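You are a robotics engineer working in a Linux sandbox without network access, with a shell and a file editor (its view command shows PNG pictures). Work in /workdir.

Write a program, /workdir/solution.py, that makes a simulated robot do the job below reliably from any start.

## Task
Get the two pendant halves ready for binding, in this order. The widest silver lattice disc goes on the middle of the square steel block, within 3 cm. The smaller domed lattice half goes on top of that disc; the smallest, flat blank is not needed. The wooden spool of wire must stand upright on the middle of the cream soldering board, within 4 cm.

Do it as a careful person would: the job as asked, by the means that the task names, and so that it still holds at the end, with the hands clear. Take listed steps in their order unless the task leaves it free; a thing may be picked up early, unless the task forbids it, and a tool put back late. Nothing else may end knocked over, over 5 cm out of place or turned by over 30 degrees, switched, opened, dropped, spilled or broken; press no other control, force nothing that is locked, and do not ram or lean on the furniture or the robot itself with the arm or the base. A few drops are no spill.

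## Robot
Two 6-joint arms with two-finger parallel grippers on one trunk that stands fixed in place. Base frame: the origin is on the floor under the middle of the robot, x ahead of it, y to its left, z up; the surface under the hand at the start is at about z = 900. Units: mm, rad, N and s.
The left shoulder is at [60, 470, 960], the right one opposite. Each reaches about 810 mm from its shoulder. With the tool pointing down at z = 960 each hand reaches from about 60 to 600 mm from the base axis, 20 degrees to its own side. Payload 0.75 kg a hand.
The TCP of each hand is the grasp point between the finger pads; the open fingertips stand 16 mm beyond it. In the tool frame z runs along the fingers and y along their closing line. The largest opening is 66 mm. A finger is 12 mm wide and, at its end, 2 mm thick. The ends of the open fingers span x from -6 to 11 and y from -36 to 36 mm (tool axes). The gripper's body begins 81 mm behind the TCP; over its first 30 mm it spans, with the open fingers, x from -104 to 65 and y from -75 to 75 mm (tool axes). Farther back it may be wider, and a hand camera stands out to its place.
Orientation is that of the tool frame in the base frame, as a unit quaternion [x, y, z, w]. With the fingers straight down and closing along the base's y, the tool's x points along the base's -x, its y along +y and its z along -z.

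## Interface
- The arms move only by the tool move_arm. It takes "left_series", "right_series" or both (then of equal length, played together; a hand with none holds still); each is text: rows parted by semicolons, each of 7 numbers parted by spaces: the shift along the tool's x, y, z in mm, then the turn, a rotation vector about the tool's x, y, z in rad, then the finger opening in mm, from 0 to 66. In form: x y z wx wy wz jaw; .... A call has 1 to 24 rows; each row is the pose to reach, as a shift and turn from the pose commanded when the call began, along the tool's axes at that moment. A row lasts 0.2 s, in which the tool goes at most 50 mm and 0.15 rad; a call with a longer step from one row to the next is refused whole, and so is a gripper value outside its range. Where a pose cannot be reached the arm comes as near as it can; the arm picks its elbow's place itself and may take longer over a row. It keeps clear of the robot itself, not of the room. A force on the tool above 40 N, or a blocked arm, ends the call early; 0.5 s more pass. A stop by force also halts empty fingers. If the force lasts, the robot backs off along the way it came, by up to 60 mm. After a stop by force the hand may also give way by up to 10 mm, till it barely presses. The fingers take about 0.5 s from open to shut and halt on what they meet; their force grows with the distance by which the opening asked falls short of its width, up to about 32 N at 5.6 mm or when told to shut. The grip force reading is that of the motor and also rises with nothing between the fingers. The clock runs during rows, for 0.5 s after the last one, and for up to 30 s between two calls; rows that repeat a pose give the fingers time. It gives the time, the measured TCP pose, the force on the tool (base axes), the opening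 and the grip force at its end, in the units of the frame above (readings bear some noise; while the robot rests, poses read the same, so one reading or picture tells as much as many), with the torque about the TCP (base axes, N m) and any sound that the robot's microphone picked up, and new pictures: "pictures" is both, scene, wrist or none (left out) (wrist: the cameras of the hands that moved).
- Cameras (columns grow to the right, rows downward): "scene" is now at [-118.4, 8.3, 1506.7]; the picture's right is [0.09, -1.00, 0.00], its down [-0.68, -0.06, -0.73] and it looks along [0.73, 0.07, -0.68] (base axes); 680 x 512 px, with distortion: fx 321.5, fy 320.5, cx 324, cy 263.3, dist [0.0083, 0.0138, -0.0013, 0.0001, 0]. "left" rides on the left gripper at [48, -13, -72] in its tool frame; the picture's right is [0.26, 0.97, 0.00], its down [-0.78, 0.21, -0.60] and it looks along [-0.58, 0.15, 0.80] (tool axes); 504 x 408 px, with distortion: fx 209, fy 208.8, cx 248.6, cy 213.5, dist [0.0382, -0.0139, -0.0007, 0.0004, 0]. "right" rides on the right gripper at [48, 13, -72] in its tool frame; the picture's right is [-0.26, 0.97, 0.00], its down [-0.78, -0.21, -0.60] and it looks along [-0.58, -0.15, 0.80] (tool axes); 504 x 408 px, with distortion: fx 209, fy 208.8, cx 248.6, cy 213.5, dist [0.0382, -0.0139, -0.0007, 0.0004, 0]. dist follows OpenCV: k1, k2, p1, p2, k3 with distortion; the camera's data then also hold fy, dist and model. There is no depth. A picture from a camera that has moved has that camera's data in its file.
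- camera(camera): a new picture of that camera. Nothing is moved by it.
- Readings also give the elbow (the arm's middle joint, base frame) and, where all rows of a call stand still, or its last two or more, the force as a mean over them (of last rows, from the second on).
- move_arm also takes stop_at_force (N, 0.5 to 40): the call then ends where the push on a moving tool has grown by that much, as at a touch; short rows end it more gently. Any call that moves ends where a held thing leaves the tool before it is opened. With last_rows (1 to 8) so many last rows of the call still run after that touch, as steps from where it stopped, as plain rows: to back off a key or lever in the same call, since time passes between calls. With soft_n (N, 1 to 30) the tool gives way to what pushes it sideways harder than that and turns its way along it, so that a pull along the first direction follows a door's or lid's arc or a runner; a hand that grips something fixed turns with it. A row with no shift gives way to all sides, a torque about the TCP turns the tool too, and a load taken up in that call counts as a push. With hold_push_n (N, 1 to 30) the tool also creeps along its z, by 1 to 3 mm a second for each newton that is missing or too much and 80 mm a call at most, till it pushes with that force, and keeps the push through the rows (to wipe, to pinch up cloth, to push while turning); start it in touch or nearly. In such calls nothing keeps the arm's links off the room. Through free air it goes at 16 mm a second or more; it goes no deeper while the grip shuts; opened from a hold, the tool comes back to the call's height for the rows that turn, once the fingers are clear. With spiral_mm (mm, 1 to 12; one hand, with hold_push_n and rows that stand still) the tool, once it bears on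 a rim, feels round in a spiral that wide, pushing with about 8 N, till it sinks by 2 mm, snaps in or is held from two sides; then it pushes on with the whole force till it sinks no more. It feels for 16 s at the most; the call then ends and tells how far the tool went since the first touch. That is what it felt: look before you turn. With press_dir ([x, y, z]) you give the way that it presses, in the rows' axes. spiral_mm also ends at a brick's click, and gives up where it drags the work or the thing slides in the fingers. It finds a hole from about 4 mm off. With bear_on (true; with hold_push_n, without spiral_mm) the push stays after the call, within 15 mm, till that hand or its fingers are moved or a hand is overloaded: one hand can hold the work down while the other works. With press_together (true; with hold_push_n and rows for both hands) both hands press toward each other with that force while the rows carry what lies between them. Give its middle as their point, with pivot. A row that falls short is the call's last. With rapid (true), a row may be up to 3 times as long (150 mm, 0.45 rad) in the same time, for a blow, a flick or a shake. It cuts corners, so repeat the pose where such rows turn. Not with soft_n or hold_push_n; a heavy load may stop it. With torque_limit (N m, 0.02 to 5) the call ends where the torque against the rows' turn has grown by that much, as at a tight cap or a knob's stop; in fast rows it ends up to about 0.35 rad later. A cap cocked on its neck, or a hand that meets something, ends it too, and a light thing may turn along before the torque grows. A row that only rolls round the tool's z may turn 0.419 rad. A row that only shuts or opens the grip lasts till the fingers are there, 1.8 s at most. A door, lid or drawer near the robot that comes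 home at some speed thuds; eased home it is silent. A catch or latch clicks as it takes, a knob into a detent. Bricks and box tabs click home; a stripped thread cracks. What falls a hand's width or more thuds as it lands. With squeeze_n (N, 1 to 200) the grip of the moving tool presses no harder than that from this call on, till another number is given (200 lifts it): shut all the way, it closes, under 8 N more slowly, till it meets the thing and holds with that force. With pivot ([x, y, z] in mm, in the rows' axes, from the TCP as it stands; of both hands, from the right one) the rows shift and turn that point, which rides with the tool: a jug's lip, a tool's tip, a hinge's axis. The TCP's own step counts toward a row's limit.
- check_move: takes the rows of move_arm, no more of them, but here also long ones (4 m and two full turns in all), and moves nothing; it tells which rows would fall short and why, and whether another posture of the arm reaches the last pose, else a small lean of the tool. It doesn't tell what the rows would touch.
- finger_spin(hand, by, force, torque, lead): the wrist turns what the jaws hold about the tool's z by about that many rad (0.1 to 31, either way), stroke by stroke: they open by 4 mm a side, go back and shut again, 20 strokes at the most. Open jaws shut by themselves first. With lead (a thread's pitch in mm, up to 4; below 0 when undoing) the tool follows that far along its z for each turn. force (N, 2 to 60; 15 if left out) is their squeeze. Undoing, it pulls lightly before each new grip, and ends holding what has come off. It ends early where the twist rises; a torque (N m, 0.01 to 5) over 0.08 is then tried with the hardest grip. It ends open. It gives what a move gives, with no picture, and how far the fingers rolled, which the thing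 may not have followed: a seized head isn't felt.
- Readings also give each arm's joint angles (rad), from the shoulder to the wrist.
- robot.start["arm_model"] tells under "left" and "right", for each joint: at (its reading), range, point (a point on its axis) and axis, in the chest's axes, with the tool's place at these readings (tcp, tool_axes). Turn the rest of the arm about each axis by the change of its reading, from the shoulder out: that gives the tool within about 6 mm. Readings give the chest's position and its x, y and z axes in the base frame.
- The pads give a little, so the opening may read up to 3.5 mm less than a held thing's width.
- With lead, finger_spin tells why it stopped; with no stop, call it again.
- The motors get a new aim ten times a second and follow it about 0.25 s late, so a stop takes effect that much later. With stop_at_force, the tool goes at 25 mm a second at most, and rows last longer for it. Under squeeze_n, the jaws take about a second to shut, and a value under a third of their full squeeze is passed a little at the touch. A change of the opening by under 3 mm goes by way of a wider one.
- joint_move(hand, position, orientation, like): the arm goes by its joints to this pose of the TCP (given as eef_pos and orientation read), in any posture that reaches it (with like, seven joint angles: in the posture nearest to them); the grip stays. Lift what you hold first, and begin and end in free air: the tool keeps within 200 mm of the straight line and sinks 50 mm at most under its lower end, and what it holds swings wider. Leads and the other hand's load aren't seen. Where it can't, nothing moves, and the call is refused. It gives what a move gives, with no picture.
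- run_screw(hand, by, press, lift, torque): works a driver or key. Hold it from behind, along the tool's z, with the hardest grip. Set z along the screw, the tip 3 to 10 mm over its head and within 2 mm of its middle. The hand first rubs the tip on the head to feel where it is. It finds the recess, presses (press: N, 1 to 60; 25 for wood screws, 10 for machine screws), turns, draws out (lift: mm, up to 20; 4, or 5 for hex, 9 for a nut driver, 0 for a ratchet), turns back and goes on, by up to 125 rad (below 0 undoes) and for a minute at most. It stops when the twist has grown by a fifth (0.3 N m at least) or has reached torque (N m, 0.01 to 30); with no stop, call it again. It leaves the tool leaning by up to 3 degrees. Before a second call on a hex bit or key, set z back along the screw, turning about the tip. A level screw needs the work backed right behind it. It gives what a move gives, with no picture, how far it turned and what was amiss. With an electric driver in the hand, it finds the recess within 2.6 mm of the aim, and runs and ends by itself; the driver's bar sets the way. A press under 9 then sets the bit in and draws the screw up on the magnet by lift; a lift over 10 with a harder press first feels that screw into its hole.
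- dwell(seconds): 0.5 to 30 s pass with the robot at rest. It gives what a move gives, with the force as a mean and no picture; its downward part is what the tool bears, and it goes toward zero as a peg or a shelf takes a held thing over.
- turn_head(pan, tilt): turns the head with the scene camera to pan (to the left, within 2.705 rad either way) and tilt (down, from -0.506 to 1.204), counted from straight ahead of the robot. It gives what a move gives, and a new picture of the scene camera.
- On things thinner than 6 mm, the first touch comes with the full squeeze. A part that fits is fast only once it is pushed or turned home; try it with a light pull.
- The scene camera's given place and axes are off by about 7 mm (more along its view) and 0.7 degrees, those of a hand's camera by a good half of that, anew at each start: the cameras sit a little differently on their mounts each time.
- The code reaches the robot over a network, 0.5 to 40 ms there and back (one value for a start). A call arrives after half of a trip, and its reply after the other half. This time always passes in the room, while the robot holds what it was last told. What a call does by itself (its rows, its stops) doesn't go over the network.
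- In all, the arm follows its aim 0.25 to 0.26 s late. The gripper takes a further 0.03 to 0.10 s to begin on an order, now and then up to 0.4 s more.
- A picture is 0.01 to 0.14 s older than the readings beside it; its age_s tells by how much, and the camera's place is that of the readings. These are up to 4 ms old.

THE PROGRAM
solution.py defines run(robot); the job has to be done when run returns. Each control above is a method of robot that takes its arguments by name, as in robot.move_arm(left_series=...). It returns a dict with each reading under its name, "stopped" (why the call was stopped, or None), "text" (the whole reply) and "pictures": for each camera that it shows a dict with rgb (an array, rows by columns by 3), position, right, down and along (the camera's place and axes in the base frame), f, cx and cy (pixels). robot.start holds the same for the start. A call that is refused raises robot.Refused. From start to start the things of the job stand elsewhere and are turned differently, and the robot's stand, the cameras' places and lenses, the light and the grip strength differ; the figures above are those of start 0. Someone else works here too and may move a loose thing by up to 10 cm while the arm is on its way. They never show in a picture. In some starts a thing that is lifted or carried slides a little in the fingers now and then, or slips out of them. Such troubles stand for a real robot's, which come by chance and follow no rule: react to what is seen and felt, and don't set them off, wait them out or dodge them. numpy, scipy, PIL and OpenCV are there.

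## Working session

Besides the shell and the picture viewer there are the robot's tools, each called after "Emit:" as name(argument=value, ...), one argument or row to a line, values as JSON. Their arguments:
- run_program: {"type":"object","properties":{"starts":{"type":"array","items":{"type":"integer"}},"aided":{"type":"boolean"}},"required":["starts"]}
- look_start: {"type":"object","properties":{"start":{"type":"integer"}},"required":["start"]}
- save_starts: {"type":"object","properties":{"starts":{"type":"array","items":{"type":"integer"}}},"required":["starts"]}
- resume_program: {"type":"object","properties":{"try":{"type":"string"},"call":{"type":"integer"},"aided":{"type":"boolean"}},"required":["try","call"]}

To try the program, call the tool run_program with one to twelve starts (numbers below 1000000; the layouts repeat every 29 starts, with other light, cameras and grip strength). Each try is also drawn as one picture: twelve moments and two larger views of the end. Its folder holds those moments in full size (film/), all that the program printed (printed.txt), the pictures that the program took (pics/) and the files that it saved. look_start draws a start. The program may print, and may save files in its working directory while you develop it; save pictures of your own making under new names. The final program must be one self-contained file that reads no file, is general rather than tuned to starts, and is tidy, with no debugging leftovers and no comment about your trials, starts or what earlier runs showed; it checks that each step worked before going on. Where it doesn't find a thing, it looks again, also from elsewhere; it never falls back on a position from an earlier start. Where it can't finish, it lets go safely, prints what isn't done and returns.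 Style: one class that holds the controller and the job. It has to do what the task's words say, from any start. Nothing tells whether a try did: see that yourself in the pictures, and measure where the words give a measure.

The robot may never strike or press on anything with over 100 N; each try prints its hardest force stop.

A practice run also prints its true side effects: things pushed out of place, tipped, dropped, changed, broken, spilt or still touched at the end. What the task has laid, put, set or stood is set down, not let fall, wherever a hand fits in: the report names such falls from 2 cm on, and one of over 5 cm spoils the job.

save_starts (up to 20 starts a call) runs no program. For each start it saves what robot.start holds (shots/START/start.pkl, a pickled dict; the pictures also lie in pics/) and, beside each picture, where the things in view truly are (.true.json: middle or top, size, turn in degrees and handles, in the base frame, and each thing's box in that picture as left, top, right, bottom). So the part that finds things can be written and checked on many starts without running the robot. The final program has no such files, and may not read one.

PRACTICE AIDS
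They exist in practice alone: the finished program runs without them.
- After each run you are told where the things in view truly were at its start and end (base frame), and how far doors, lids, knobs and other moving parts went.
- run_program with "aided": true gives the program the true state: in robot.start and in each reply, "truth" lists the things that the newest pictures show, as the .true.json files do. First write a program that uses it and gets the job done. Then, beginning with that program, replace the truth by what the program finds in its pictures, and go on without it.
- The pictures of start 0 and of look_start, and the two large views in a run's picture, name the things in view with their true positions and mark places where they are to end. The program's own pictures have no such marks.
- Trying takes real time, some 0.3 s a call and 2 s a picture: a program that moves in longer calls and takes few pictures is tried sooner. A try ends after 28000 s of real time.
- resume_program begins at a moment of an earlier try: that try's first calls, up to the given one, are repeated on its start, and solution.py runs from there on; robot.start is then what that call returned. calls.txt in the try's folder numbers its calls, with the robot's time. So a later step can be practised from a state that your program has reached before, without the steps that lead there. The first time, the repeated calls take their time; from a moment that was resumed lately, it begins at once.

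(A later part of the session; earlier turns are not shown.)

Emit:
run_program(
  starts=[0,2,3,4,5,6,7,8,9,12,17,22],
  aided=true,
)

```text
start 0: the program ran to its end; ended at 107 s after 98 calls; force stops 0; side effects: none; picture: runs/006_start0/film.png
truly, at the start (base frame, mm): part-formed pendant half middle [461.0, 305.0, 902.0], turned 46.0 degrees; steel bench block top [600.0, 221.0, 920.0], turned 63.0 degrees; finished pendant half middle [325.0, 286.0, 904.0], turned 131.0 degrees; binding wire spool middle [679.0, 56.0, 925.0], turned -179.0 degrees; soldering board top [400.0, 82.0, 914.0], turned -11.0 degrees; soldering board middle [400.0, 82.0, 907.0], turned -9.0 degrees; gas knob middle [610.0, -387.0, 1056.0], turned to 0.0 degrees (shut 0.0, open 90.0); spark button middle [601.0, -361.0, 1025.0], slid to -0.0 (shut 0.0, open 5.0); medium doming die middle [610.0, 370.0, 926.0], turned -90.0 degrees; steel bench block middle [600.0, 221.0, 910.0], turned 69.0 degrees; butane torch middle [616.0, -403.0, 972.0], turned -70.0 degrees; medium ball punch middle [610.0, 566.0, 955.0], turned -90.0 degrees; nail brush middle [562.0, -700.0, 917.0], turned -90.0 degrees
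truly, at the end (base frame, mm): part-formed pendant half middle [542.0, 305.0, 902.0], turned 47.0 degrees; steel bench block top [602.0, 224.0, 920.0], turned 63.0 degrees; finished pendant half middle [602.0, 221.0, 924.0], turned 144.0 degrees; binding wire spool middle [402.0, 87.0, 939.0], turned -130.0 degrees; soldering board top [400.0, 82.0, 914.0], turned -11.0 degrees; nail brush middle [562.0, -700.0, 917.0], turned -90.0 degrees; slim ball punch middle [610.0, 722.0, 951.0], turned -90.0 degrees; smaller ball punch middle [610.0, 670.0, 952.0], turned -90.0 degrees; smallest ball punch middle [610.0, 774.0, 950.0], turned -90.0 degrees; small ball punch middle [610.0, 618.0, 953.0], turned -90.0 degrees; punch rack middle [610.0, 670.0, 920.0], turned -90.0 degrees
truly, parts that move: gas knob turns from 0 (shut) to 90 (open) degrees: 0 at the start, 0 to 0 on the way, 0 at the end; spark button slides from 0 (shut) to 5 (open) mm: -0 at the start, -0 to -0 on the way, -0 at the end; chain-nose pliers handle turns from 0 (shut) to 28 (open) degrees: 0 at the start, 0 to 0 on the way, 0 at the end
0.5] 0.8854166666666666 true [325. 286. 904.] [ 47.5 -14.2 -74.5]
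   follow err [-0.3  0.9 -0.2] [ 0.1  0.1 -0.1]
slant [326.5 286.7 908.6] [ 0.8 -1.1] 0.9270833333333334 (np.float64(6.75), np.float64(0.8970369009417569))
   follow err [-1.9  0.4  0.1] [-0.  -0.2 -0.1]
near [325.2 285.7 909.1] [ 1.  -1.1] 0.90625 true [325. 286. 904.]
sink True [0.7 0.2 2. ] [1.5, -0.1, 8.2]
gap 39.5 [0.3 0.7 0.8]
   follow err [-1.6 -0.2 -0.1] [-0.4  0.4  0.7]
{'name': 'finished pendant half', 'centre': [323.0, 286.0, 946.0], 'size': [41.0, 41.0, 8.0], 'yaw': 132.0, 'tilt': 1, 'foot_top_z': [941.0, 950.0]}
   follow err [-1.6  1.2  0.3] [ 0.3  0.4 -0.2]
   follow err [-1.3  0.8 -1.6] [0.2 0.3 0.1]
   follow err [-0.4  0.3 -1.5] [0.1 0.5 0.1]
sink True [ 1.5 -0.6 -2.1] [9.0, -3.2, 10.8]
{'name': 'finished pendant half', 'centre': [602.0, 221.0, 924.0], 'size': [41.0, 41.0, 8.0], 'yaw': 143.0, 'tilt': 2, 'foot_top_z': [919.0, 929.0]}
   follow err [ -0.9  -0.8 -10.3] [0.3 1.3 0. ]
   follow err [  0.1   0.5 -10.9] [ 0.7  1.5 -0.1]
{'name': 'part-formed pendant half', 'centre': [542.0, 305.0, 902.0], 'size': [41.0, 41.0, 5.0], 'yaw': 47.0, 'tilt': 0, 'foot_top_z': [900.0, 905.0]} {'name': 'finished pendant half', 'centre': [602.0, 221.0, 924.0], 'size': [41.0, 41.0, 8.0], 'yaw': 144.0, 'tilt': 0, 'foot_top_z': [920.0, 928.0]} [602. 224. 910.] [601.8 220.3 923. ]
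== spool namespace(cost=np.float64(1.972619786109112), hand='left', lean=np.float64(1.0500000000000003), roll=0.0, hold=array([2.7, 0. , 2. ]), heading=-0.5893060924372684, last_heading=0.2490366083572605)
   follow err [-0.8  0.3 -2.9] [ 0.3  0.6 -0.1]
   follow err [ 1.2  0.6 -1.6] [ 0.4  0.1 -0. ]
   follow err [-0.3 -0.3 -2.1] [0.2 0.4 0.1]
gap 31.1
{'name': 'binding wire spool', 'centre': [680.0, 58.0, 925.0], 'size': [33.0, 33.0, 50.0], 'yaw': -179.0, 'tilt': 0, 'foot_top_z': [900.0, 950.0]}
   follow err [  0.1  -0.1 -23.7] [1.  1.8 0. ]
   follow err [ 0.4  1.5 -6.7] [0.9 0.  0. ]
   follow err [ 0.4  3.7 -8.2] [ 1.7 -0.   0.3]
   follow err [-0.1  0.6 -1.6] [0.  0.  0.1]
sink True [1.1 0.4 1.6] [0.4, -2.9, 7.6]
{'name': 'binding wire spool', 'centre': [402.0, 86.0, 939.0], 'size': [33.0, 33.0, 50.0], 'yaw': -130.0, 'tilt': 1, 'foot_top_z': [914.0, 965.0]}
   follow err [ 0.8  0.7 -8. ] [ 1.1 -0.2  0. ]
{'name': 'binding wire spool', 'centre': [402.0, 87.0, 939.0], 'size': [33.0, 33.0, 50.0], 'yaw': -130.0, 'tilt': 0, 'foot_top_z': [914.0, 964.0]} [400.  82. 914.]
   follow err [-1.2  0.7 -4.8] [1.  0.  0.1]

start 2: the program ran to its end; ended at 23 s after 8 calls; force stops 0; side effects: none; picture: runs/006_start2/film.png
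truly, at the start (base frame, mm): part-formed pendant half middle [451.0, 289.0, 902.0], turned -116.0 degrees; steel bench block top [638.0, 107.0, 920.0], turned -34.0 degrees; finished pendant half middle [308.0, 41.0, 904.0], turned 92.0 degrees; binding wire spool middle [537.0, 12.0, 925.0], turned -71.0 degrees; soldering board top [370.0, -103.0, 914.0], turned -65.0 degrees; soldering board middle [370.0, -103.0, 907.0], turned -63.0 degrees; medium doming die middle [560.0, 320.0, 926.0], turned -90.0 degrees; medium ball punch middle [560.0, 516.0, 955.0], turned -90.0 degrees; steel bench block middle [638.0, 107.0, 910.0], turned -28.0 degrees; silver ring middle [580.0, -263.0, 906.0], turned -90.0 degrees; silver ring middle [572.0, -287.0, 906.0], turned -90.0 degrees; small ball punch middle [560.0, 568.0, 953.0], turned -90.0 degrees; silver ring middle [604.0, -263.0, 906.0], turned -90.0 degrees; parts dish middle [592.0, -280.0, 909.0], turned -90.0 degrees; silver ring middle [592.0, -301.0, 906.0], turned -90.0 degrees; silver ring middle [612.0, -286.0, 906.0], turned -90.0 degrees
truly, at the end (base frame, mm): part-formed pendant half middle [451.0, 289.0, 902.0], turned -116.0 degrees; steel bench block top [638.0, 107.0, 920.0], turned -34.0 degrees; finished pendant half middle [308.0, 41.0, 904.0], turned 92.0 degrees; binding wire spool middle [537.0, 12.0, 925.0], turned -71.0 degrees; soldering board top [370.0, -103.0, 914.0], turned -65.0 degrees; nail brush middle [512.0, -750.0, 917.0], turned -90.0 degrees; smallest ball punch middle [560.0, 724.0, 950.0], turned -90.0 degrees; slim ball punch middle [560.0, 672.0, 951.0], turned -90.0 degrees; smaller ball punch middle [560.0, 620.0, 952.0], turned -90.0 degrees; small ball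 punch middle [560.0, 568.0, 953.0], turned -90.0 degrees; punch rack middle [560.0, 620.0, 920.0], turned -90.0 degrees; medium ball punch middle [560.0, 516.0, 955.0], turned -90.0 degrees; gas knob middle [597.0, -510.0, 1056.0], turned to 0.0 degrees (shut 0.0, open 90.0)
truly, parts that move: gas knob turns from 0 (shut) to 90 (open) degrees: 0 at the start, 0 to 0 on the way, 0 at the end; spark button slides from 0 (shut) to 5 (open) mm: -0 at the start, -0 to -0 on the way, -0 at the end; chain-nose pliers handle turns from 0 (shut) to 28 (open) degrees: 0 at the start, 0 to 0 on the way, 0 at the end
== disc namespace(cost=np.float64(1.042554711509542), hand='left', lean=np.float64(0.7), roll=0.0, hold=array([ 7.6,  0. , 17. ]), heading=-0.18344500191364554, last_heading=-0.5606956506682924)
   travel err [0.1 0.2 2.5]
Traceback (most recent call last):
  File "solution.py", line 542, in run
    steep=find_rim(view(h,k+' steep'),src+5*UP,np.zeros(2),50); print('steep',steep.centre,np.degrees(steep.tilt),steep.seen,'true',T(N[k]),j.mounts[h].eye)
                                                                                                                                            ~~~~~~~~^^^
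KeyError: 'left'
Traceback (most recent call last):
  File "solution.py", line 542, in run
    steep=find_rim(view(h,k+' steep'),src+5*UP,np.zeros(2),50); print('steep',steep.centre,np.degrees(steep.tilt),steep.seen,'true',T(N[k]),j.mounts[h].eye)
                                                                                                                                            ~~~~~~~~^^^
KeyError: 'left'

time: 16.7
left_eef_pos: [449.3, 289.4, 994.8]
left_orientation: [0.091, 0.994, -0.002, 0.054]
left_force: [2.3, 0.1, 7.1]
left_torque: [0.11, 0.26, -0.02]
left_finger_gap: 66.0
left_grip_force: 0.0
left_joint angles: [0.449, 0.183, 0.0, 1.559, -0.033, 1.299, 0.272]
left_elbow: [162.1, 421.0, 1244.1]
right_eef_pos: [218.5, -723.3, 1135.2]
right_orientation: [0.478, 0.878, 0.017, -0.005]
right_force: [-2.5, 5.0, -2.3]
right_torque: [0.14, 0.06, 0.03]
right_finger_gap: 66.0
right_grip_force: 0.0
right_joint angles: [-1.026, -0.155, 0.0, 1.494, 0.024, 1.831, -0.024]
right_elbow: [66.2, -480.1, 1265.9]
left joints allow a turn about the tool's z of: [3.316, -2.793]
chest position: [-0.1, -0.0, 960.0]
chest axes: [[1.0, 0.0, 0.0], [0.0, 1.0, 0.0], [0.0, 0.0, 1.0]]
head pan, tilt: [0.052, 0.801]

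start 3: the program ran to its end; ended at 23 s after 8 calls; force stops 0; side effects: none; picture: runs/006_start3/film.png
truly, at the start (base frame, mm): part-formed pendant half middle [357.0, 235.0, 902.0], turned -152.0 degrees; steel bench block top [491.0, 194.0, 920.0], turned 81.0 degrees; finished pendant half middle [394.0, 85.0, 904.0], turned -83.0 degrees; binding wire spool middle [634.0, 77.0, 925.0], turned 116.0 degrees; soldering board top [327.0, -112.0, 914.0], turned -156.0 degrees; soldering board middle [327.0, -112.0, 907.0], turned -154.0 degrees; steel bench block middle [491.0, 194.0, 910.0], turned 87.0 degrees; medium doming die middle [560.0, 320.0, 926.0], turned -90.0 degrees; silver ring middle [543.0, -227.0, 906.0], turned -90.0 degrees; silver ring middle [535.0, -251.0, 906.0], turned -90.0 degrees; silver ring middle [567.0, -227.0, 906.0], turned -90.0 degrees; parts dish middle [555.0, -244.0, 909.0], turned -90.0 degrees; silver ring middle [555.0, -265.0, 906.0], turned -90.0 degrees; silver ring middle [575.0, -251.0, 906.0], turned -90.0 degrees; hand file middle [630.0, -239.0, 911.0], turned -86.0 degrees; medium ball punch middle [560.0, 516.0, 955.0], turned -90.0 degrees
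truly, at the end (base frame, mm): part-formed pendant half middle [357.0, 235.0, 902.0], turned -152.0 degrees; steel bench block top [491.0, 194.0, 920.0], turned 81.0 degrees; finished pendant half middle [394.0, 85.0, 904.0], turned -83.0 degrees; binding wire spool middle [634.0, 77.0, 925.0], turned 116.0 degrees; soldering board top [327.0, -112.0, 914.0], turned -156.0 degrees; nail brush middle [512.0, -750.0, 917.0], turned -90.0 degrees; smallest ball punch middle [560.0, 724.0, 950.0], turned -90.0 degrees; slim ball punch middle [560.0, 672.0, 951.0], turned -90.0 degrees; smaller ball punch middle [560.0, 620.0, 952.0], turned -90.0 degrees; small ball punch middle [560.0, 568.0, 953.0], turned -90.0 degrees; punch rack middle [560.0, 620.0, 920.0], turned -90.0 degrees; gas knob middle [560.0, -474.0, 1056.0], turned to 0.0 degrees (shut 0.0, open 90.0); medium ball punch middle [560.0, 516.0, 955.0], turned -90.0 degrees; spark button middle [551.0, -449.0, 1025.0], slid to -0.0 (shut 0.0, open 5.0)
truly, parts that move: gas knob turns from 0 (shut) to 90 (open) degrees: 0 at the start, 0 to 0 on the way, 0 at the end; spark button slides from 0 (shut) to 5 (open) mm: -0 at the start, -0 to -0 on the way, -0 at the end; chain-nose pliers handle turns from 0 (shut) to 28 (open) degrees: 0 at the start, 0 to 0 on the way, 0 at the end
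== disc namespace(cost=np.float64(0.6417331609294543), hand='left', lean=np.float64(0.45), roll=0.0, hold=array([ 7.6,  0. , 17. ]), heading=-0.669009282586523, last_heading=-0.5693066086455378)
   travel err [-0.1  1.2  1. ]
Traceback (most recent call last):
  File "solution.py", line 542, in run
    steep=find_rim(view(h,k+' steep'),src+5*UP,np.zeros(2),50); print('steep',steep.centre,np.degrees(steep.tilt),steep.seen,'true',T(N[k]),j.mounts[h].eye)
                                                                                                                                            ~~~~~~~~^^^
KeyError: 'left'
Traceback (most recent call last):
  File "solution.py", line 542, in run
    steep=find_rim(view(h,k+' steep'),src+5*UP,np.zeros(2),50); print('steep',steep.centre,np.degrees(steep.tilt),steep.seen,'true',T(N[k]),j.mounts[h].eye)
                                                                                                                                            ~~~~~~~~^^^
KeyError: 'left'

time: 17.2
left_eef_pos: [355.6, 237.3, 993.3]
left_orientation: [0.329, 0.943, -0.019, 0.048]
left_force: [2.4, -0.2, 6.8]
left_torque: [0.2, 0.29, -0.03]
left_finger_gap: 66.0
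left_grip_force: 0.1
left_joint angles: [0.665, 0.012, 0.0, 1.784, 0.003, 1.243, -0.009]
left_elbow: [110.0, 431.1, 1258.9]
right_eef_pos: [220.3, -723.1, 1135.6]
right_orientation: [0.48, 0.877, 0.016, -0.006]
right_force: [-4.7, 7.1, -7.2]
right_torque: [-0.17, -0.24, 0.01]
right_finger_gap: 66.0
right_grip_force: 0.0
right_joint angles: [-1.021, -0.152, 0.0, 1.489, 0.023, 1.833, -0.012]
right_elbow: [67.1, -481.1, 1265.9]
left joints allow a turn about the tool's z of: [2.967, -2.967]
chest position: [-0.1, -0.1, 960.0]
chest axes: [[1.0, 0.0, 0.0], [0.0, 1.0, 0.0], [0.0, 0.0, 1.0]]
head pan, tilt: [0.052, 0.798]

start 4: the program ran to its end; ended at 93 s after 78 calls; force stops 0; side effects: none; picture: runs/006_start4/film.png
truly, at the start (base frame, mm): part-formed pendant half middle [377.0, 209.0, 902.0], turned -39.0 degrees; steel bench block top [512.0, 194.0, 920.0], turned -139.0 degrees; finished pendant half middle [280.0, 58.0, 904.0], turned -30.0 degrees; binding wire spool middle [611.0, -61.0, 925.0], turned 179.0 degrees; soldering board top [332.0, -167.0, 914.0], turned -2.0 degrees; soldering board middle [332.0, -167.0, 907.0], turned 0.0 degrees; steel bench block middle [512.0, 194.0, 910.0], turned -133.0 degrees; medium doming die middle [560.0, 320.0, 926.0], turned -90.0 degrees; silver ring middle [543.0, -295.0, 906.0], turned -90.0 degrees; silver ring middle [535.0, -319.0, 906.0], turned -90.0 degrees; silver ring middle [567.0, -295.0, 906.0], turned -90.0 degrees; parts dish middle [555.0, -312.0, 909.0], turned -90.0 degrees; silver ring middle [555.0, -333.0, 906.0], turned -90.0 degrees; silver ring middle [575.0, -318.0, 906.0], turned -90.0 degrees; hand file middle [630.0, -307.0, 911.0], turned -86.0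 degrees; medium ball punch middle [560.0, 516.0, 955.0], turned -90.0 degrees
truly, at the end (base frame, mm): part-formed pendant half middle [437.0, 265.0, 902.0], turned -38.0 degrees; steel bench block top [511.0, 193.0, 920.0], turned -139.0 degrees; finished pendant half middle [512.0, 190.0, 924.0], turned -2.0 degrees; binding wire spool middle [484.0, -102.0, 925.0], turned -132.0 degrees; soldering board top [332.0, -167.0, 914.0], turned -2.0 degrees; nail brush middle [512.0, -750.0, 917.0], turned -90.0 degrees; gas knob middle [560.0, -542.0, 1056.0], turned to 0.0 degrees (shut 0.0, open 90.0); smallest ball punch middle [560.0, 724.0, 950.0], turned -90.0 degrees; slim ball punch middle [560.0, 672.0, 951.0], turned -90.0 degrees; spark button middle [551.0, -516.0, 1025.0], slid to -0.0 (shut 0.0, open 5.0); smaller ball punch middle [560.0, 620.0, 952.0], turned -90.0 degrees; butane torch middle [566.0, -558.0, 972.0], turned -70.0 degrees; small ball punch middle [560.0, 568.0, 953.0], turned -90.0 degrees; punch rack middle [560.0, 620.0, 920.0], turned -90.0 degrees; medium ball punch middle [560.0, 516.0, 955.0], turned -90.0 degrees
truly, parts that move: gas knob turns from 0 (shut) to 90 (open) degrees: 0 at the start, 0 to 0 on the way, 0 at the end; spark button slides from 0 (shut) to 5 (open) mm: -0 at the start, -0 to -0 on the way, -0 at the end; chain-nose pliers handle turns from 0 (shut) to 28 (open) degrees: 0 at the start, 0 to 0 on the way, 0 at the end
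all last):
  File "solution.py", line 577, in run
    fol(h,[(aim+28*UP,B)],stride=20); view(h,'spool over'); R.tag='spool over'; R.camera(camera='scene')
    ~~~^^^^^^^^^^^^^^^^^^^^^^^^^^^^^
  File "solution.py", line 521, in fol
    j.follow(h,w,**k); print('   follow err',j.tip(h)-w[-1][0],np.degrees(turn_vector(j.axes(h)@w[-1][1].T)))
    ~~~~~~~~^^^^^^^^^
  File "solution.py", line 423, in follow
    self.send(hand, self.steps(commands, 48.0, 0.145))
    ~~~~~~~~~^^^^^^^^^^^^^^^^^^^^^^^^^^^^^^^^^^^^^^^^^
  File "solution.py", line 395, in send
    raise RuntimeError(f"the {hand} hand's move ended early: {trouble}")
RuntimeError: the right hand's move ended early: stopped in row 14 (right hand): the held thing left the tool; the commanded pose is now the measured one
Traceback (most recent call last):
  File "solution.py", line 577, in run
    fol(h,[(aim+28*UP,B)],stride=20); view(h,'spool over'); R.tag='spool over'; R.camera(camera='scene')
    ~~~^^^^^^^^^^^^^^^^^^^^^^^^^^^^^
  File "solution.py", line 521, in fol
    j.follow(h,w,**k); print('   follow err',j.tip(h)-w[-1][0],np.degrees(turn_vector(j.axes(h)@w[-1][1].T)))
    ~~~~~~~~^^^^^^^^^
  File "solution.py", line 423, in follow
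    self.send(hand, self.steps(commands, 48.0, 0.145))
    ~~~~~~~~~^^^^^^^^^^^^^^^^^^^^^^^^^^^^^^^^^^^^^^^^^
  File "solution.py", line 395, in send
    raise RuntimeError(f"the {hand} hand's move ended early: {trouble}")
RuntimeError: the right hand's move ended early: stopped in row 14 (right hand): the held thing left the tool; the commanded pose is now the measured one

time: 86.8
left_eef_pos: [221.3, 724.2, 1139.6]
left_orientation: [-0.483, 0.876, -0.012, -0.004]
left_force: [-2.0, -1.6, -1.3]
left_torque: [0.24, -0.16, -0.01]
left_finger_gap: 66.0
left_grip_force: 0.1
left_joint angles: [-1.018, -0.15, 0.0, 1.473, 0.017, 1.84, -0.007]
left_elbow: [66.9, 482.1, 1266.0]
right_eef_pos: [398.4, -144.5, 978.2]
right_orientation: [-0.361, 0.869, 0.134, 0.312]
right_force: [-10.4, -7.9, -2.6]
right_torque: [0.19, -0.27, 0.02]
right_finger_gap: 0.6
right_grip_force: 0.0
right_joint angles: [0.752, 0.035, 0.0, 1.969, 0.07, 0.447, -0.089]
right_elbow: [110.9, -422.0, 1257.9]
right joints allow a turn about the tool's z of: [3.142, -2.967]
chest position: [0.0, -0.1, 960.0]
chest axes: [[1.0, 0.0, 0.0], [0.0, 1.0, 0.0], [0.0, 0.0, 1.0]]
head pan, tilt: [0.051, 0.799]
stopped in row 14 (right hand): the held thing left the tool; the commanded pose is now the measured one

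start 5: the program ran to its end; ended at 28 s after 13 calls; force stops 1, the hardest at 52 N; side effects: none; picture: runs/006_start5/film.png
truly, at the start (base frame, mm): part-formed pendant half middle [290.0, 210.0, 902.0], turned 89.0 degrees; steel bench block top [525.0, 55.0, 920.0], turned -62.0 degrees; finished pendant half middle [363.0, -8.0, 904.0], turned -57.0 degrees; binding wire spool middle [535.0, -152.0, 925.0], turned 45.0 degrees; soldering board top [343.0, -154.0, 914.0], turned 116.0 degrees; soldering board middle [343.0, -154.0, 907.0], turned 118.0 degrees; steel bench block middle [525.0, 55.0, 910.0], turned -56.0 degrees; medium doming die middle [560.0, 220.0, 926.0], turned -90.0 degrees; silver ring middle [463.0, -363.0, 906.0], turned -90.0 degrees; medium ball punch middle [560.0, 416.0, 955.0], turned -90.0 degrees; silver ring middle [455.0, -387.0, 906.0], turned -90.0 degrees; silver ring middle [487.0, -363.0, 906.0], turned -90.0 degrees; parts dish middle [475.0, -380.0, 909.0], turned -90.0 degrees; hand file middle [550.0, -375.0, 911.0], turned -86.0 degrees; silver ring middle [475.0, -401.0, 906.0], turned -90.0 degrees; silver ring middle [495.0, -387.0, 906.0], turned -90.0 degrees
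truly, at the end (base frame, mm): part-formed pendant half middle [291.0, 119.0, 902.0], turned 90.0 degrees; steel bench block top [525.0, 55.0, 920.0], turned -62.0 degrees; finished pendant half middle [363.0, -8.0, 904.0], turned -57.0 degrees; binding wire spool middle [535.0, -152.0, 925.0], turned 45.0 degrees; soldering board top [343.0, -154.0, 914.0], turned 116.0 degrees; gas knob middle [480.0, -610.0, 1056.0], turned to 0.0 degrees (shut 0.0, open 90.0); spark button middle [471.0, -584.0, 1025.0], slid to -0.0 (shut 0.0, open 5.0); butane torch middle [486.0, -626.0, 972.0], turned -70.0 degrees; nail brush middle [512.0, -850.0, 917.0], turned -90.0 degrees; smallest ball punch middle [560.0, 624.0, 950.0], turned -90.0 degrees; slim ball punch middle [560.0, 572.0, 951.0], turned -90.0 degrees; pendant blank middle [485.0, -490.0, 901.0], turned -90.0 degrees; smaller ball punch middle [560.0, 520.0, 952.0], turned -90.0 degrees; burnt ring middle [580.0, -630.0, 902.0], turned -60.0 degrees
truly, parts that move: gas knob turns from 0 (shut) to 90 (open) degrees: 0 at the start, 0 to 0 on the way, 0 at the end; spark button slides from 0 (shut) to 5 (open) mm: -0 at the start, -0 to -0 on the way, -0 at the end
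~~~^^^^^^^^^^^^^^^^^^^^^^^^^^^^^^^^^^^^^^^^^^^^^^^^^^^^^
  File "solution.py", line 427, in nudge
    self.send(hand, self.steps([(tcp, axes), (tcp + shift, axes)], stride, 0.1))
    ~~~~~~~~~^^^^^^^^^^^^^^^^^^^^^^^^^^^^^^^^^^^^^^^^^^^^^^^^^^^^^^^^^^^^^^^^^^^
  File "solution.py", line 395, in send
    raise RuntimeError(f"the {hand} hand's move ended early: {trouble}")
RuntimeError: the left hand's move ended early: stopped in row 2 (left hand): the force on the tool passed its limit at 52 N (the readings are from after the stop); the commanded pose is now the measured one
Traceback (most recent call last):
  File "solution.py", line 550, in run
    ok=j.sink(h,foot+UP*(0 if k=='disc' else 2.5),k=='disc'); under=j.tip(h)-foot; print('sink',ok,under,j.reply[h+'_force'])
  File "solution.py", line 442, in sink
    self.nudge(hand, at_height(np.clip(0.7 * error, -5, 5), -drop))
    ~~~~~~~~~~^^^^^^^^^^^^^^^^^^^^^^^^^^^^^^^^^^^^^^^^^^^^^^^^^^^^^
  File "solution.py", line 427, in nudge
    self.send(hand, self.steps([(tcp, axes), (tcp + shift, axes)], stride, 0.1))
    ~~~~~~~~~^^^^^^^^^^^^^^^^^^^^^^^^^^^^^^^^^^^^^^^^^^^^^^^^^^^^^^^^^^^^^^^^^^^
  File "solution.py", line 395, in send
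    raise RuntimeError(f"the {hand} hand's move ended early: {trouble}")
RuntimeError: the left hand's move ended early: stopped in row 2 (left hand): the force on the tool passed its limit at 52 N (the readings are from after the stop); the commanded pose is now the measured one

time: 21.1
left_eef_pos: [302.5, 212.9, 920.7]
left_orientation: [0.381, 0.89, -0.149, 0.201]
left_force: [-5.6, 3.1, 0.9]
left_torque: [0.01, -0.24, 0.17]
left_finger_gap: 59.8
left_grip_force: 0.0
left_joint angles: [0.73, -0.154, 0.0, 2.328, 0.314, 0.504, -0.319]
left_elbow: [69.8, 461.1, 1266.0]
right_eef_pos: [219.3, -722.2, 1138.1]
right_orientation: [0.479, 0.878, 0.015, -0.003]
right_force: [0.2, 0.9, -1.6]
right_torque: [-0.2, 0.01, -0.01]
right_finger_gap: 66.0
right_grip_force: 0.0
right_joint angles: [-1.023, -0.161, 0.0, 1.489, 0.024, 1.833, -0.019]
right_elbow: [65.9, -478.9, 1266.0]
left joints allow a turn about the tool's z of: [2.618, -3.316]
chest position: [-0.2, -0.0, 960.0]
chest axes: [[1.0, -0.0001, 0.0002], [0.0001, 1.0, 0.0001], [-0.0002, -0.0001, 1.0]]
head pan, tilt: [0.052, 0.799]
stops so far: 1, the hardest at 52 N
stopped in row 2 (left hand): the force on the tool passed its limit at 52 N (the readings are from after the stop); the commanded pose is now the measured one

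start 6: the program ran to its end; ended at 11 s after 4 calls; force stops 0; side effects: none; picture: runs/006_start6/film.png
truly, at the start (base frame, mm): part-formed pendant half middle [393.0, 434.0, 902.0], turned 49.0 degrees; steel bench block top [603.0, 154.0, 920.0], turned -59.0 degrees; finished pendant half middle [282.0, 272.0, 904.0], turned 78.0 degrees; binding wire spool middle [485.0, 166.0, 925.0], turned -71.0 degrees; soldering board top [323.0, 1.0, 914.0], turned 59.0 degrees; gas knob middle [560.0, -371.0, 1056.0], turned to 0.0 degrees (shut 0.0, open 90.0); spark button middle [551.0, -345.0, 1025.0], slid to -0.0 (shut 0.0, open 5.0); butane torch middle [566.0, -387.0, 972.0], turned -70.0 degrees; nail brush middle [512.0, -700.0, 917.0], turned -90.0 degrees; medium doming die middle [560.0, 370.0, 926.0], turned -90.0 degrees; pendant blank middle [565.0, -251.0, 901.0], turned -90.0 degrees; soldering board middle [323.0, 1.0, 907.0], turned 61.0 degrees; medium ball punch middle [560.0, 566.0, 955.0], turned -90.0 degrees; burnt ring middle [660.0, -391.0, 902.0], turned -60.0 degrees
truly, at the end (base frame, mm): part-formed pendant half middle [393.0, 434.0, 902.0], turned 49.0 degrees; steel bench block top [603.0, 154.0, 920.0], turned -59.0 degrees; finished pendant half middle [282.0, 272.0, 904.0], turned 78.0 degrees; binding wire spool middle [485.0, 166.0, 925.0], turned -71.0 degrees; soldering board top [323.0, 1.0, 914.0], turned 59.0 degrees; nail brush middle [512.0, -700.0, 917.0], turned -90.0 degrees; slim ball punch middle [560.0, 722.0, 951.0], turned -90.0 degrees; smaller ball punch middle [560.0, 670.0, 952.0], turned -90.0 degrees; smallest ball punch middle [560.0, 774.0, 950.0], turned -90.0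 degrees; small ball punch middle [560.0, 618.0, 953.0], turned -90.0 degrees; punch rack middle [560.0, 670.0, 920.0], turned -90.0 degrees; medium ball punch middle [560.0, 566.0, 955.0], turned -90.0 degrees
truly, parts that move: gas knob turns from 0 (shut) to 90 (open) degrees: 0 at the start, 0 to 0 on the way, 0 at the end; spark button slides from 0 (shut) to 5 (open) mm: -0 at the start, -0 to -0 on the way, -0 at the end
Traceback (most recent call last):
  File "solution.py", line 528, in run
    block=slab('steel bench block',BLOCK); board=slab('soldering board',BOARD)
  File "solution.py", line 527, in <lambda>
    slab=lambda n,d:SimpleNamespace(centre=at_height(T(n),900+d[1]),side=d[0],yaw=np.radians(R.T[n]['yaw']))
                                                     ~^^^
  File "solution.py", line 517, in T
    def T(n): return np.array(R.T[n]['centre'])
                              ~~~^^^
KeyError: 'steel bench block'
Traceback (most recent call last):
  File "solution.py", line 528, in run
    block=slab('steel bench block',BLOCK); board=slab('soldering board',BOARD)
  File "solution.py", line 527, in <lambda>
    slab=lambda n,d:SimpleNamespace(centre=at_height(T(n),900+d[1]),side=d[0],yaw=np.radians(R.T[n]['yaw']))
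                                                     ~^^^
  File "solution.py", line 517, in T
    def T(n): return np.array(R.T[n]['centre'])
                              ~~~^^^
KeyError: 'steel bench block'

time: 9.8
left_eef_pos: [220.6, 722.4, 1139.0]
left_orientation: [-0.48, 0.877, -0.009, 0.004]
left_force: [-3.1, -5.3, -4.4]
left_torque: [0.04, 0.0, -0.01]
left_finger_gap: 66.0
left_grip_force: 0.0
left_joint angles: [-1.016, -0.168, 0.0, 1.492, 0.019, 1.82, -0.012]
left_elbow: [65.1, 476.9, 1266.0]
right_eef_pos: [220.6, -720.4, 1140.0]
right_orientation: [0.479, 0.878, 0.006, 0.001]
right_force: [-4.9, 9.4, -9.1]
right_torque: [-0.02, 0.11, -0.03]
right_finger_gap: 66.0
right_grip_force: 0.1
right_joint angles: [-1.009, -0.171, 0.0, 1.494, 0.014, 1.824, -0.005]
right_elbow: [64.0, -476.0, 1266.0]
chest position: [-0.1, 0.0, 960.1]
chest axes: [[1.0, 0.0, 0.0], [0.0, 1.0, 0.0], [0.0, 0.0, 1.0]]
head pan, tilt: [0.049, 0.798]

start 7: the program ran to its end; ended at 107 s after 98 calls; force stops 0; side effects: none; picture: runs/006_start7/film.png
truly, at the start (base frame, mm): part-formed pendant half middle [465.0, 176.0, 902.0], turned -13.0 degrees; steel bench block top [604.0, 162.0, 920.0], turned -115.0 degrees; finished pendant half middle [373.0, 176.0, 904.0], turned 17.0 degrees; binding wire spool middle [636.0, 29.0, 925.0], turned 16.0 degrees; soldering board top [358.0, -80.0, 914.0], turned -23.0 degrees; soldering board middle [358.0, -80.0, 907.0], turned -21.0 degrees; medium doming die middle [610.0, 320.0, 926.0], turned -90.0 degrees; steel bench block middle [604.0, 162.0, 910.0], turned -109.0 degrees; silver ring middle [593.0, -232.0, 906.0], turned -90.0 degrees; silver ring middle [585.0, -256.0, 906.0], turned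 -90.0 degrees; parts dish middle [605.0, -249.0, 909.0], turned -90.0 degrees; silver ring middle [617.0, -232.0, 906.0], turned -90.0 degrees; silver ring middle [605.0, -270.0, 906.0], turned -90.0 degrees; small ball punch middle [610.0, 568.0, 953.0], turned -90.0 degrees; silver ring middle [625.0, -255.0, 906.0], turned -90.0 degrees
truly, at the end (base frame, mm): part-formed pendant half middle [607.0, 163.0, 922.0], turned -5.0 degrees; steel bench block top [604.0, 162.0, 920.0], turned -115.0 degrees; finished pendant half middle [608.0, 162.0, 926.0], turned 30.0 degrees; binding wire spool middle [362.0, -70.0, 939.0], turned -3.0 degrees; soldering board top [358.0, -80.0, 914.0], turned -23.0 degrees; nail brush middle [562.0, -750.0, 917.0], turned -90.0 degrees; smallest ball punch middle [610.0, 724.0, 950.0], turned -90.0 degrees; slim ball punch middle [610.0, 672.0, 951.0], turned -90.0 degrees; smaller ball punch middle [610.0, 620.0, 952.0], turned -90.0 degrees
truly, parts that move: chain-nose pliers handle turns from 0 (shut) to 28 (open) degrees: 0 at the start, 0 to 0 on the way, 0 at the end
1.9] 0.90625 true [373. 176. 904.] [ 53.  -15.7 -79.2]
   follow err [-1.3  0.3 -3.2] [0.4 0.4 0.2]
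slant [372.  170.8 911.1] [-1.3 -1. ] 0.9166666666666666 (np.float64(6.75), np.float64(0.9274592435727093))
   follow err [-0.8  1.1  0.2] [-0.1 -0.1  0. ]
near [371.7 171.2 910.9] [-1.1 -0.9] 0.9270833333333334 true [373. 176. 904.]
sink True [0.3 0.7 2.9] [2.3, -0.6, 7.0]
gap 39.5 [-0.3  0.3  1.2]
   follow err [-1.2  1.3 -3. ] [0.  0.3 0. ]
{'name': 'finished pendant half', 'centre': [372.0, 177.0, 941.0], 'size': [41.0, 41.0, 8.0], 'yaw': 16.0, 'tilt': 0, 'foot_top_z': [937.0, 946.0]}
   follow err [-1.8  1.1  1.9] [-0.   0.4  0. ]
   follow err [-1.6  0.8  1. ] [-0.   0.4  0. ]
   follow err [-1.4  0.5 -5.2] [ 0.4  0.5 -0.1]
sink True [ 1.7 -1.4 -0.9] [6.9, -4.1, 8.5]
{'name': 'finished pendant half', 'centre': [608.0, 161.0, 926.0], 'size': [41.0, 41.0, 8.0], 'yaw': 30.0, 'tilt': 0, 'foot_top_z': [922.0, 931.0]}
   follow err [-0.8  0.6 -0.8] [ 0.2  0.2 -0.1]
   follow err [ -0.    1.1 -12.4] [0.7 1.7 0.4]
{'name': 'part-formed pendant half', 'centre': [607.0, 163.0, 922.0], 'size': [41.0, 41.0, 5.0], 'yaw': -5.0, 'tilt': 0, 'foot_top_z': [920.0, 925.0]} {'name': 'finished pendant half', 'centre': [608.0, 162.0, 926.0], 'size': [41.0, 41.0, 8.0], 'yaw': 30.0, 'tilt': 2, 'foot_top_z': [921.0, 931.0]} [604. 162. 910.] [606.8 158.9 926.9]
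== spool namespace(cost=np.float64(1.6732669100957176), hand='left', lean=np.float64(1.0000000000000004), roll=0.0, hold=array([2.7, 0. , 2. ]), heading=-0.4034263411807619, last_heading=-0.8242564362229272)
   follow err [ 0.1 -0.3  1. ] [-0.1  0.   0. ]
   follow err [-0.2  0.8  0.5] [-0.2  0.1  0.1]
   follow err [ 0.7  1.4 -0.2] [0.1 0.4 0.4]
gap 29.7
{'name': 'binding wire spool', 'centre': [637.0, 35.0, 925.0], 'size': [33.0, 33.0, 50.0], 'yaw': 17.0, 'tilt': 0, 'foot_top_z': [900.0, 950.0]}
   follow err [ -0.7   0.7 -20.1] [1.1 1.5 0.4]
   follow err [ -0.6  -0.7 -12.7] [ 1.3  0.3 -0.1]
   follow err [ 0.2  1.6 -9.9] [1. 0. 0.]
   follow err [ 0.5  1.9 -1.9] [ 0.4 -0.2 -0.1]
sink True [1.4 1.2 0.1] [-4.2, 9.6, 5.7]
{'name': 'binding wire spool', 'centre': [362.0, -71.0, 939.0], 'size': [33.0, 33.0, 50.0], 'yaw': -3.0, 'tilt': 1, 'foot_top_z': [914.0, 965.0]}
   follow err [  0.2   1.3 -10.2] [1.5 0.1 0.4]
{'name': 'binding wire spool', 'centre': [362.0, -70.0, 939.0], 'size': [33.0, 33.0, 50.0], 'yaw': -3.0, 'tilt': 0, 'foot_top_z': [914.0, 964.0]} [358. -80. 914.]
   follow err [ 1.3  0.5 -8.6] [ 1.2 -0.1  0. ]

start 8: the program ran to its end; ended at 11 s after 4 calls; force stops 0; side effects: none; picture: runs/006_start8/film.png
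truly, at the start (base frame, mm): part-formed pendant half middle [364.0, 334.0, 902.0], turned -70.0 degrees; steel bench block top [544.0, 141.0, 920.0], turned 158.0 degrees; finished pendant half middle [353.0, 225.0, 904.0], turned 1.0 degrees; binding wire spool middle [683.0, 71.0, 925.0], turned 15.0 degrees; soldering board top [310.0, -55.0, 914.0], turned -34.0 degrees; medium doming die middle [560.0, 370.0, 926.0], turned -90.0 degrees; gas knob middle [591.0, -460.0, 1056.0], turned to 0.0 degrees (shut 0.0, open 90.0); spark button middle [582.0, -434.0, 1025.0], slid to -0.0 (shut 0.0, open 5.0); steel bench block middle [544.0, 141.0, 910.0], turned 164.0 degrees; small ball punch middle [560.0, 618.0, 953.0], turned -90.0 degrees; butane torch middle [597.0, -476.0, 972.0], turned -70.0 degrees; smaller ball punch middle [560.0, 670.0, 952.0], turned -90.0 degrees; nail brush middle [512.0, -700.0, 917.0], turned -90.0 degrees; punch rack middle [560.0, 670.0, 920.0], turned -90.0 degrees; pendant blank middle [596.0, -340.0, 901.0], turned -90.0 degrees; slim ball punch middle [560.0, 722.0, 951.0], turned -90.0 degrees
truly, at the end (base frame, mm): part-formed pendant half middle [364.0, 334.0, 902.0], turned -70.0 degrees; steel bench block top [544.0, 141.0, 920.0], turned 158.0 degrees; finished pendant half middle [353.0, 225.0, 904.0], turned 1.0 degrees; binding wire spool middle [683.0, 71.0, 925.0], turned 15.0 degrees; soldering board top [310.0, -55.0, 914.0], turned -34.0 degrees; nail brush middle [512.0, -700.0, 917.0], turned -90.0 degrees; slim ball punch middle [560.0, 722.0, 951.0], turned -90.0 degrees; smaller ball punch middle [560.0, 670.0, 952.0], turned -90.0 degrees; smallest ball punch middle [560.0, 774.0, 950.0], turned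 -90.0 degrees; small ball punch middle [560.0, 618.0, 953.0], turned -90.0 degrees; punch rack middle [560.0, 670.0, 920.0], turned -90.0 degrees; medium ball punch middle [560.0, 566.0, 955.0], turned -90.0 degrees
truly, parts that move: gas knob turns from 0 (shut) to 90 (open) degrees: 0 at the start, 0 to 0 on the way, 0 at the end; spark button slides from 0 (shut) to 5 (open) mm: -0 at the start, -0 to -0 on the way, -0 at the end
Traceback (most recent call last):
  File "solution.py", line 528, in run
    block=slab('steel bench block',BLOCK); board=slab('soldering board',BOARD)
                                                 ~~~~^^^^^^^^^^^^^^^^^^^^^^^^^
  File "solution.py", line 527, in <lambda>
    slab=lambda n,d:SimpleNamespace(centre=at_height(T(n),900+d[1]),side=d[0],yaw=np.radians(R.T[n]['yaw']))
                                                     ~^^^
  File "solution.py", line 517, in T
    def T(n): return np.array(R.T[n]['centre'])
                              ~~~^^^
KeyError: 'soldering board'
Traceback (most recent call last):
  File "solution.py", line 528, in run
    block=slab('steel bench block',BLOCK); board=slab('soldering board',BOARD)
                                                 ~~~~^^^^^^^^^^^^^^^^^^^^^^^^^
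  File "solution.py", line 527, in <lambda>
    slab=lambda n,d:SimpleNamespace(centre=at_height(T(n),900+d[1]),side=d[0],yaw=np.radians(R.T[n]['yaw']))
                                                     ~^^^
  File "solution.py", line 517, in T
    def T(n): return np.array(R.T[n]['centre'])
                              ~~~^^^
KeyError: 'soldering board'

time: 9.8
left_eef_pos: [218.7, 720.3, 1142.3]
left_orientation: [-0.482, 0.876, -0.008, -0.001]
left_force: [-4.1, -7.4, -7.0]
left_torque: [0.24, -0.07, 0.0]
left_finger_gap: 66.0
left_grip_force: 0.0
left_joint angles: [-1.014, -0.169, 0.0, 1.484, 0.014, 1.838, -0.007]
left_elbow: [64.2, 477.0, 1266.1]
right_eef_pos: [220.8, -721.0, 1139.4]
right_orientation: [0.479, 0.878, 0.004, 0.003]
right_force: [-5.1, 10.9, -10.3]
right_torque: [-0.24, -0.04, -0.01]
right_finger_gap: 66.0
right_grip_force: 0.0
right_joint angles: [-1.007, -0.173, 0.0, 1.496, 0.01, 1.819, -0.005]
right_elbow: [63.9, -475.9, 1266.0]
chest position: [0.0, -0.0, 960.0]
chest axes: [[1.0, 0.0, 0.0], [0.0, 1.0, 0.0], [0.0, 0.0, 1.0]]
head pan, tilt: [0.052, 0.799]

start 9: the program ran to its end; ended at 31 s after 18 calls; force stops 1, the hardest at 40 N; side effects: none; picture: runs/006_start9/film.png
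truly, at the start (base frame, mm): part-formed pendant half middle [277.0, 260.0, 902.0], turned -154.0 degrees; steel bench block top [514.0, 196.0, 920.0], turned 42.0 degrees; finished pendant half middle [262.0, 197.0, 904.0], turned 7.0 degrees; binding wire spool middle [560.0, -57.0, 925.0], turned 171.0 degrees; soldering board top [305.0, -136.0, 914.0], turned -102.0 degrees; soldering board middle [305.0, -136.0, 907.0], turned -100.0 degrees; steel bench block middle [514.0, 196.0, 910.0], turned 48.0 degrees; medium doming die middle [560.0, 370.0, 926.0], turned -90.0 degrees; silver ring middle [498.0, -213.0, 906.0], turned -90.0 degrees; silver ring middle [490.0, -237.0, 906.0], turned -90.0 degrees; parts dish middle [510.0, -230.0, 909.0], turned -90.0 degrees; silver ring middle [522.0, -213.0, 906.0], turned -90.0 degrees; silver ring middle [510.0, -251.0, 906.0], turned -90.0 degrees; silver ring middle [530.0, -236.0, 906.0], turned -90.0 degrees; medium ball punch middle [560.0, 566.0, 955.0], turned -90.0 degrees; hand file middle [585.0, -225.0, 911.0], turned -86.0 degrees
truly, at the end (base frame, mm): part-formed pendant half middle [275.0, 258.0, 902.0], turned -153.0 degrees; steel bench block top [514.0, 196.0, 920.0], turned 42.0 degrees; finished pendant half middle [262.0, 197.0, 904.0], turned 7.0 degrees; binding wire spool middle [560.0, -57.0, 925.0], turned 171.0 degrees; soldering board top [305.0, -136.0, 914.0], turned -102.0 degrees; nail brush middle [512.0, -700.0, 917.0], turned -90.0 degrees; slim ball punch middle [560.0, 722.0, 951.0], turned -90.0 degrees; smaller ball punch middle [560.0, 670.0, 952.0], turned -90.0 degrees; smallest ball punch middle [560.0, 774.0, 950.0], turned -90.0 degrees; small ball punch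 middle [560.0, 618.0, 953.0], turned -90.0 degrees; gas knob middle [515.0, -460.0, 1056.0], turned to 0.0 degrees (shut 0.0, open 90.0); punch rack middle [560.0, 670.0, 920.0], turned -90.0 degrees; medium ball punch middle [560.0, 566.0, 955.0], turned -90.0 degrees; spark button middle [506.0, -434.0, 1025.0], slid to -0.0 (shut 0.0, open 5.0); butane torch middle [521.0, -476.0, 972.0], turned -70.0 degrees
truly, parts that move: gas knob turns from 0 (shut) to 90 (open) degrees: 0 at the start, 0 to 0 on the way, 0 at the end; spark button slides from 0 (shut) to 5 (open) mm: -0 at the start, -0 to -0 on the way, -0 at the end
59.5 904.9] [ 0.9 -0.5] 0.9270833333333334 true [277. 260. 902.]
sink True [-0.3 -0.  -1.1] [-7.5, 7.5, 22.5]
Traceback (most recent call last):
  File "solution.py", line 551, in run
    j.set_jaw(h,0,squeeze_n=20); print('gap',j.gap(h),j.tip(h)-foot)
    ~~~~~~~~~^^^^^^^^^^^^^^^^^^
  File "solution.py", line 431, in set_jaw
    self.send(hand, [self.command[hand]] * 3, **options)
    ~~~~~~~~~^^^^^^^^^^^^^^^^^^^^^^^^^^^^^^^^^^^^^^^^^^^
  File "solution.py", line 395, in send
    raise RuntimeError(f"the {hand} hand's move ended early: {trouble}")
RuntimeError: the left hand's move ended early: stopped in row 1 (left hand): the force on the tool passed its limit at 40 N (the readings are from after the stop); the commanded pose is now the measured one
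Traceback (most recent call last):
  File "solution.py", line 551, in run
    j.set_jaw(h,0,squeeze_n=20); print('gap',j.gap(h),j.tip(h)-foot)
    ~~~~~~~~~^^^^^^^^^^^^^^^^^^
  File "solution.py", line 431, in set_jaw
    self.send(hand, [self.command[hand]] * 3, **options)
    ~~~~~~~~~^^^^^^^^^^^^^^^^^^^^^^^^^^^^^^^^^^^^^^^^^^^
  File "solution.py", line 395, in send
    raise RuntimeError(f"the {hand} hand's move ended early: {trouble}")
RuntimeError: the left hand's move ended early: stopped in row 1 (left hand): the force on the tool passed its limit at 40 N (the readings are from after the stop); the commanded pose is now the measured one

time: 25.0
left_eef_pos: [275.7, 257.8, 918.1]
left_orientation: [0.369, 0.901, -0.078, 0.216]
left_force: [-0.8, 0.9, -0.4]
left_mean force: [-8.42, 5.94, 19.09]
left_torque: [-0.07, -0.13, 0.03]
left_finger_gap: 40.0
left_grip_force: 8.8
left_joint angles: [0.796, -0.312, 0.0, 2.473, -0.054, 0.52, 0.058]
left_elbow: [34.8, 494.8, 1263.9]
right_eef_pos: [220.0, -722.8, 1135.7]
right_orientation: [0.48, 0.877, 0.016, -0.004]
right_force: [-2.2, 1.8, -2.4]
right_mean force: [-2.08, 4.35, -1.97]
right_torque: [-0.21, -0.15, 0.07]
right_finger_gap: 66.0
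right_grip_force: 0.0
right_joint angles: [-1.023, -0.157, 0.0, 1.494, 0.024, 1.829, -0.017]
right_elbow: [66.0, -480.1, 1266.0]
left joints allow a turn about the tool's z of: [3.142, -2.967]
chest position: [0.1, 0.0, 959.9]
chest axes: [[1.0, 0.0, 0.0001], [0.0, 1.0, 0.0], [-0.0001, 0.0, 1.0]]
head pan, tilt: [0.052, 0.799]
stops so far: 1, the hardest at 40 N
stopped in row 1 (left hand): the force on the tool passed its limit at 40 N (the readings are from after the stop); the commanded pose is now the measured one

start 12: the program ran to its end; ended at 107 s after 95 calls; force stops 0; side effects: none; picture: runs/006_start12/film.png
truly, at the start (base frame, mm): part-formed pendant half middle [432.0, 155.0, 902.0], turned 173.0 degrees; steel bench block top [670.0, 107.0, 920.0], turned 61.0 degrees; finished pendant half middle [449.0, 3.0, 904.0], turned 51.0 degrees; binding wire spool middle [565.0, -5.0, 925.0], turned -27.0 degrees; soldering board top [472.0, -183.0, 914.0], turned -157.0 degrees; soldering board middle [472.0, -183.0, 907.0], turned -155.0 degrees; medium doming die middle [610.0, 270.0, 926.0], turned -90.0 degrees; steel bench block middle [670.0, 107.0, 910.0], turned 67.0 degrees
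truly, at the end (base frame, mm): part-formed pendant half middle [672.0, 104.0, 922.0], turned 160.0 degrees; steel bench block top [670.0, 107.0, 920.0], turned 61.0 degrees; finished pendant half middle [500.0, 62.0, 904.0], turned 45.0 degrees; binding wire spool middle [473.0, -182.0, 939.0], turned -37.0 degrees; soldering board top [472.0, -183.0, 914.0], turned -157.0 degrees; nail brush middle [562.0, -800.0, 917.0], turned -90.0 degrees; smallest ball punch middle [610.0, 674.0, 950.0], turned -90.0 degrees; slim ball punch middle [610.0, 622.0, 951.0], turned -90.0 degrees
truly, parts that move: chain-nose pliers handle turns from 0 (shut) to 28 (open) degrees: 0 at the start, 0 to 0 on the way, 0 at the end; spark button slides from 0 (shut) to 5 (open) mm: -0 at the start, -0 to -0 on the way, -0 at the end; gas knob turns from 0 (shut) to 90 (open) degrees: 0 at the start, 0 to 0 on the way, 0 at the end
 [449.   3. 904.] [ 50.  -14.8 -72.3]
   follow err [-1.1  1.3 -7.1] [ 0.8  0.8 -0.1]
slant [430.2  24.1 914.5] [5.3 3.3] 0.010416666666666666 (np.float64(-1.5), np.float64(0.07283150968980995))
   follow err [-2.4  1.4 -4.5] [ 0.5  0.6 -0.1]
near [437.4  32.5 916.3] [5.4 3.3] 0.020833333333333332 true [500.  62. 904.]
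sink True [-0.7 -0.8 10.9] [2.9, -5.7, 3.4]
gap 0.0 [ 0.1 -0.4 10.8]
   follow err [-1.8  1.  -6.1] [ 0.6  0.6 -0.2]
{'name': 'finished pendant half', 'centre': [500.0, 62.0, 904.0], 'size': [41.0, 41.0, 8.0], 'yaw': 45.0, 'tilt': 0, 'foot_top_z': [900.0, 908.0]}
   follow err [-1.9  1.1 -1. ] [ 0.   0.6 -0.1]
   follow err [-6.   4.6 -2. ] [ 0.3  0.4 -0.1]
   follow err [1.8 0.1 7.6] [-0.5 -1.  -0. ]
sink False [  0.7  -0.9 -11.6] [21.6, -11.9, 4.6]
{'name': 'finished pendant half', 'centre': [500.0, 62.0, 904.0], 'size': [41.0, 41.0, 8.0], 'yaw': 45.0, 'tilt': 0, 'foot_top_z': [900.0, 908.0]}
   follow err [ -7.3   1.9 -15.8] [-0.2  1.8 -0.1]
   follow err [  1.6   0.1 -14.5] [0.3 1.3 0.2]
{'name': 'part-formed pendant half', 'centre': [672.0, 104.0, 922.0], 'size': [41.0, 41.0, 5.0], 'yaw': 160.0, 'tilt': 0, 'foot_top_z': [920.0, 925.0]} {'name': 'finished pendant half', 'centre': [500.0, 62.0, 904.0], 'size': [41.0, 41.0, 8.0], 'yaw': 45.0, 'tilt': 0, 'foot_top_z': [900.0, 908.0]} [670. 107. 910.] [671.3 104.6 929.6]
== spool namespace(cost=np.float64(1.0434869029526455), hand='right', lean=np.float64(0.7000000000000001), roll=0.0, hold=array([2.7, 0. , 2. ]), heading=0.74428308505405, last_heading=0.6085556022617769)
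   follow err [-0.4  1.   2.9] [ 0.5  0.1 -0. ]
   follow err [-1.2 -0.3 -0.9] [ 0.  -0.3  0. ]
   follow err [-1.5 -0.4  0.9] [0.  0.3 0.1]
gap 31.5
{'name': 'binding wire spool', 'centre': [564.0, -4.0, 925.0], 'size': [33.0, 33.0, 50.0], 'yaw': -28.0, 'tilt': 1, 'foot_top_z': [900.0, 951.0]}
   follow err [ -0.7  -0.8 -10.1] [-0.9  1.1 -0.1]
   follow err [-1.9  0.4 -6.6] [0.1 0.8 0.1]
   follow err [-1.  -0.1 -3.8] [0.  0.4 0. ]
   follow err [-1.9 -0.5  0.7] [ 0.2 -0.  -0.1]
sink True [0.6 1.5 0.9] [0.3, 2.3, 9.0]
{'name': 'binding wire spool', 'centre': [473.0, -182.0, 939.0], 'size': [33.0, 33.0, 50.0], 'yaw': -37.0, 'tilt': 1, 'foot_top_z': [914.0, 964.0]}
   follow err [-3.  -2.6 -6.3] [-0.7  0.8  0.3]
{'name': 'binding wire spool', 'centre': [473.0, -182.0, 939.0], 'size': [33.0, 33.0, 50.0], 'yaw': -37.0, 'tilt': 0, 'foot_top_z': [914.0, 964.0]} [ 472. -183.  914.]
   follow err [-1.1 -0.9 -1.7] [-0.1  0.1  0.2]

start 17: the program ran to its end; ended at 37 s after 20 calls; force stops 0; side effects: none; picture: runs/006_start17/film.png
truly, at the start (base frame, mm): part-formed pendant half middle [436.0, 149.0, 902.0], turned -59.0 degrees; steel bench block top [559.0, 1.0, 920.0], turned -52.0 degrees; finished pendant half middle [289.0, -74.0, 904.0], turned 160.0 degrees; binding wire spool middle [621.0, -184.0, 925.0], turned -137.0 degrees; soldering board top [301.0, -270.0, 914.0], turned -96.0 degrees; soldering board middle [301.0, -270.0, 907.0], turned -94.0 degrees; silver ring middle [493.0, -363.0, 906.0], turned -90.0 degrees; silver ring middle [517.0, -363.0, 906.0], turned -90.0 degrees; parts dish middle [505.0, -380.0, 909.0], turned -90.0 degrees; steel bench block middle [559.0, 1.0, 910.0], turned -46.0 degrees; silver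 ring middle [525.0, -387.0, 906.0], turned -90.0 degrees; hand file middle [580.0, -375.0, 911.0], turned -86.0 degrees; medium doming die middle [560.0, 220.0, 926.0], turned -90.0 degrees; pendant blank middle [515.0, -490.0, 901.0], turned -90.0 degrees
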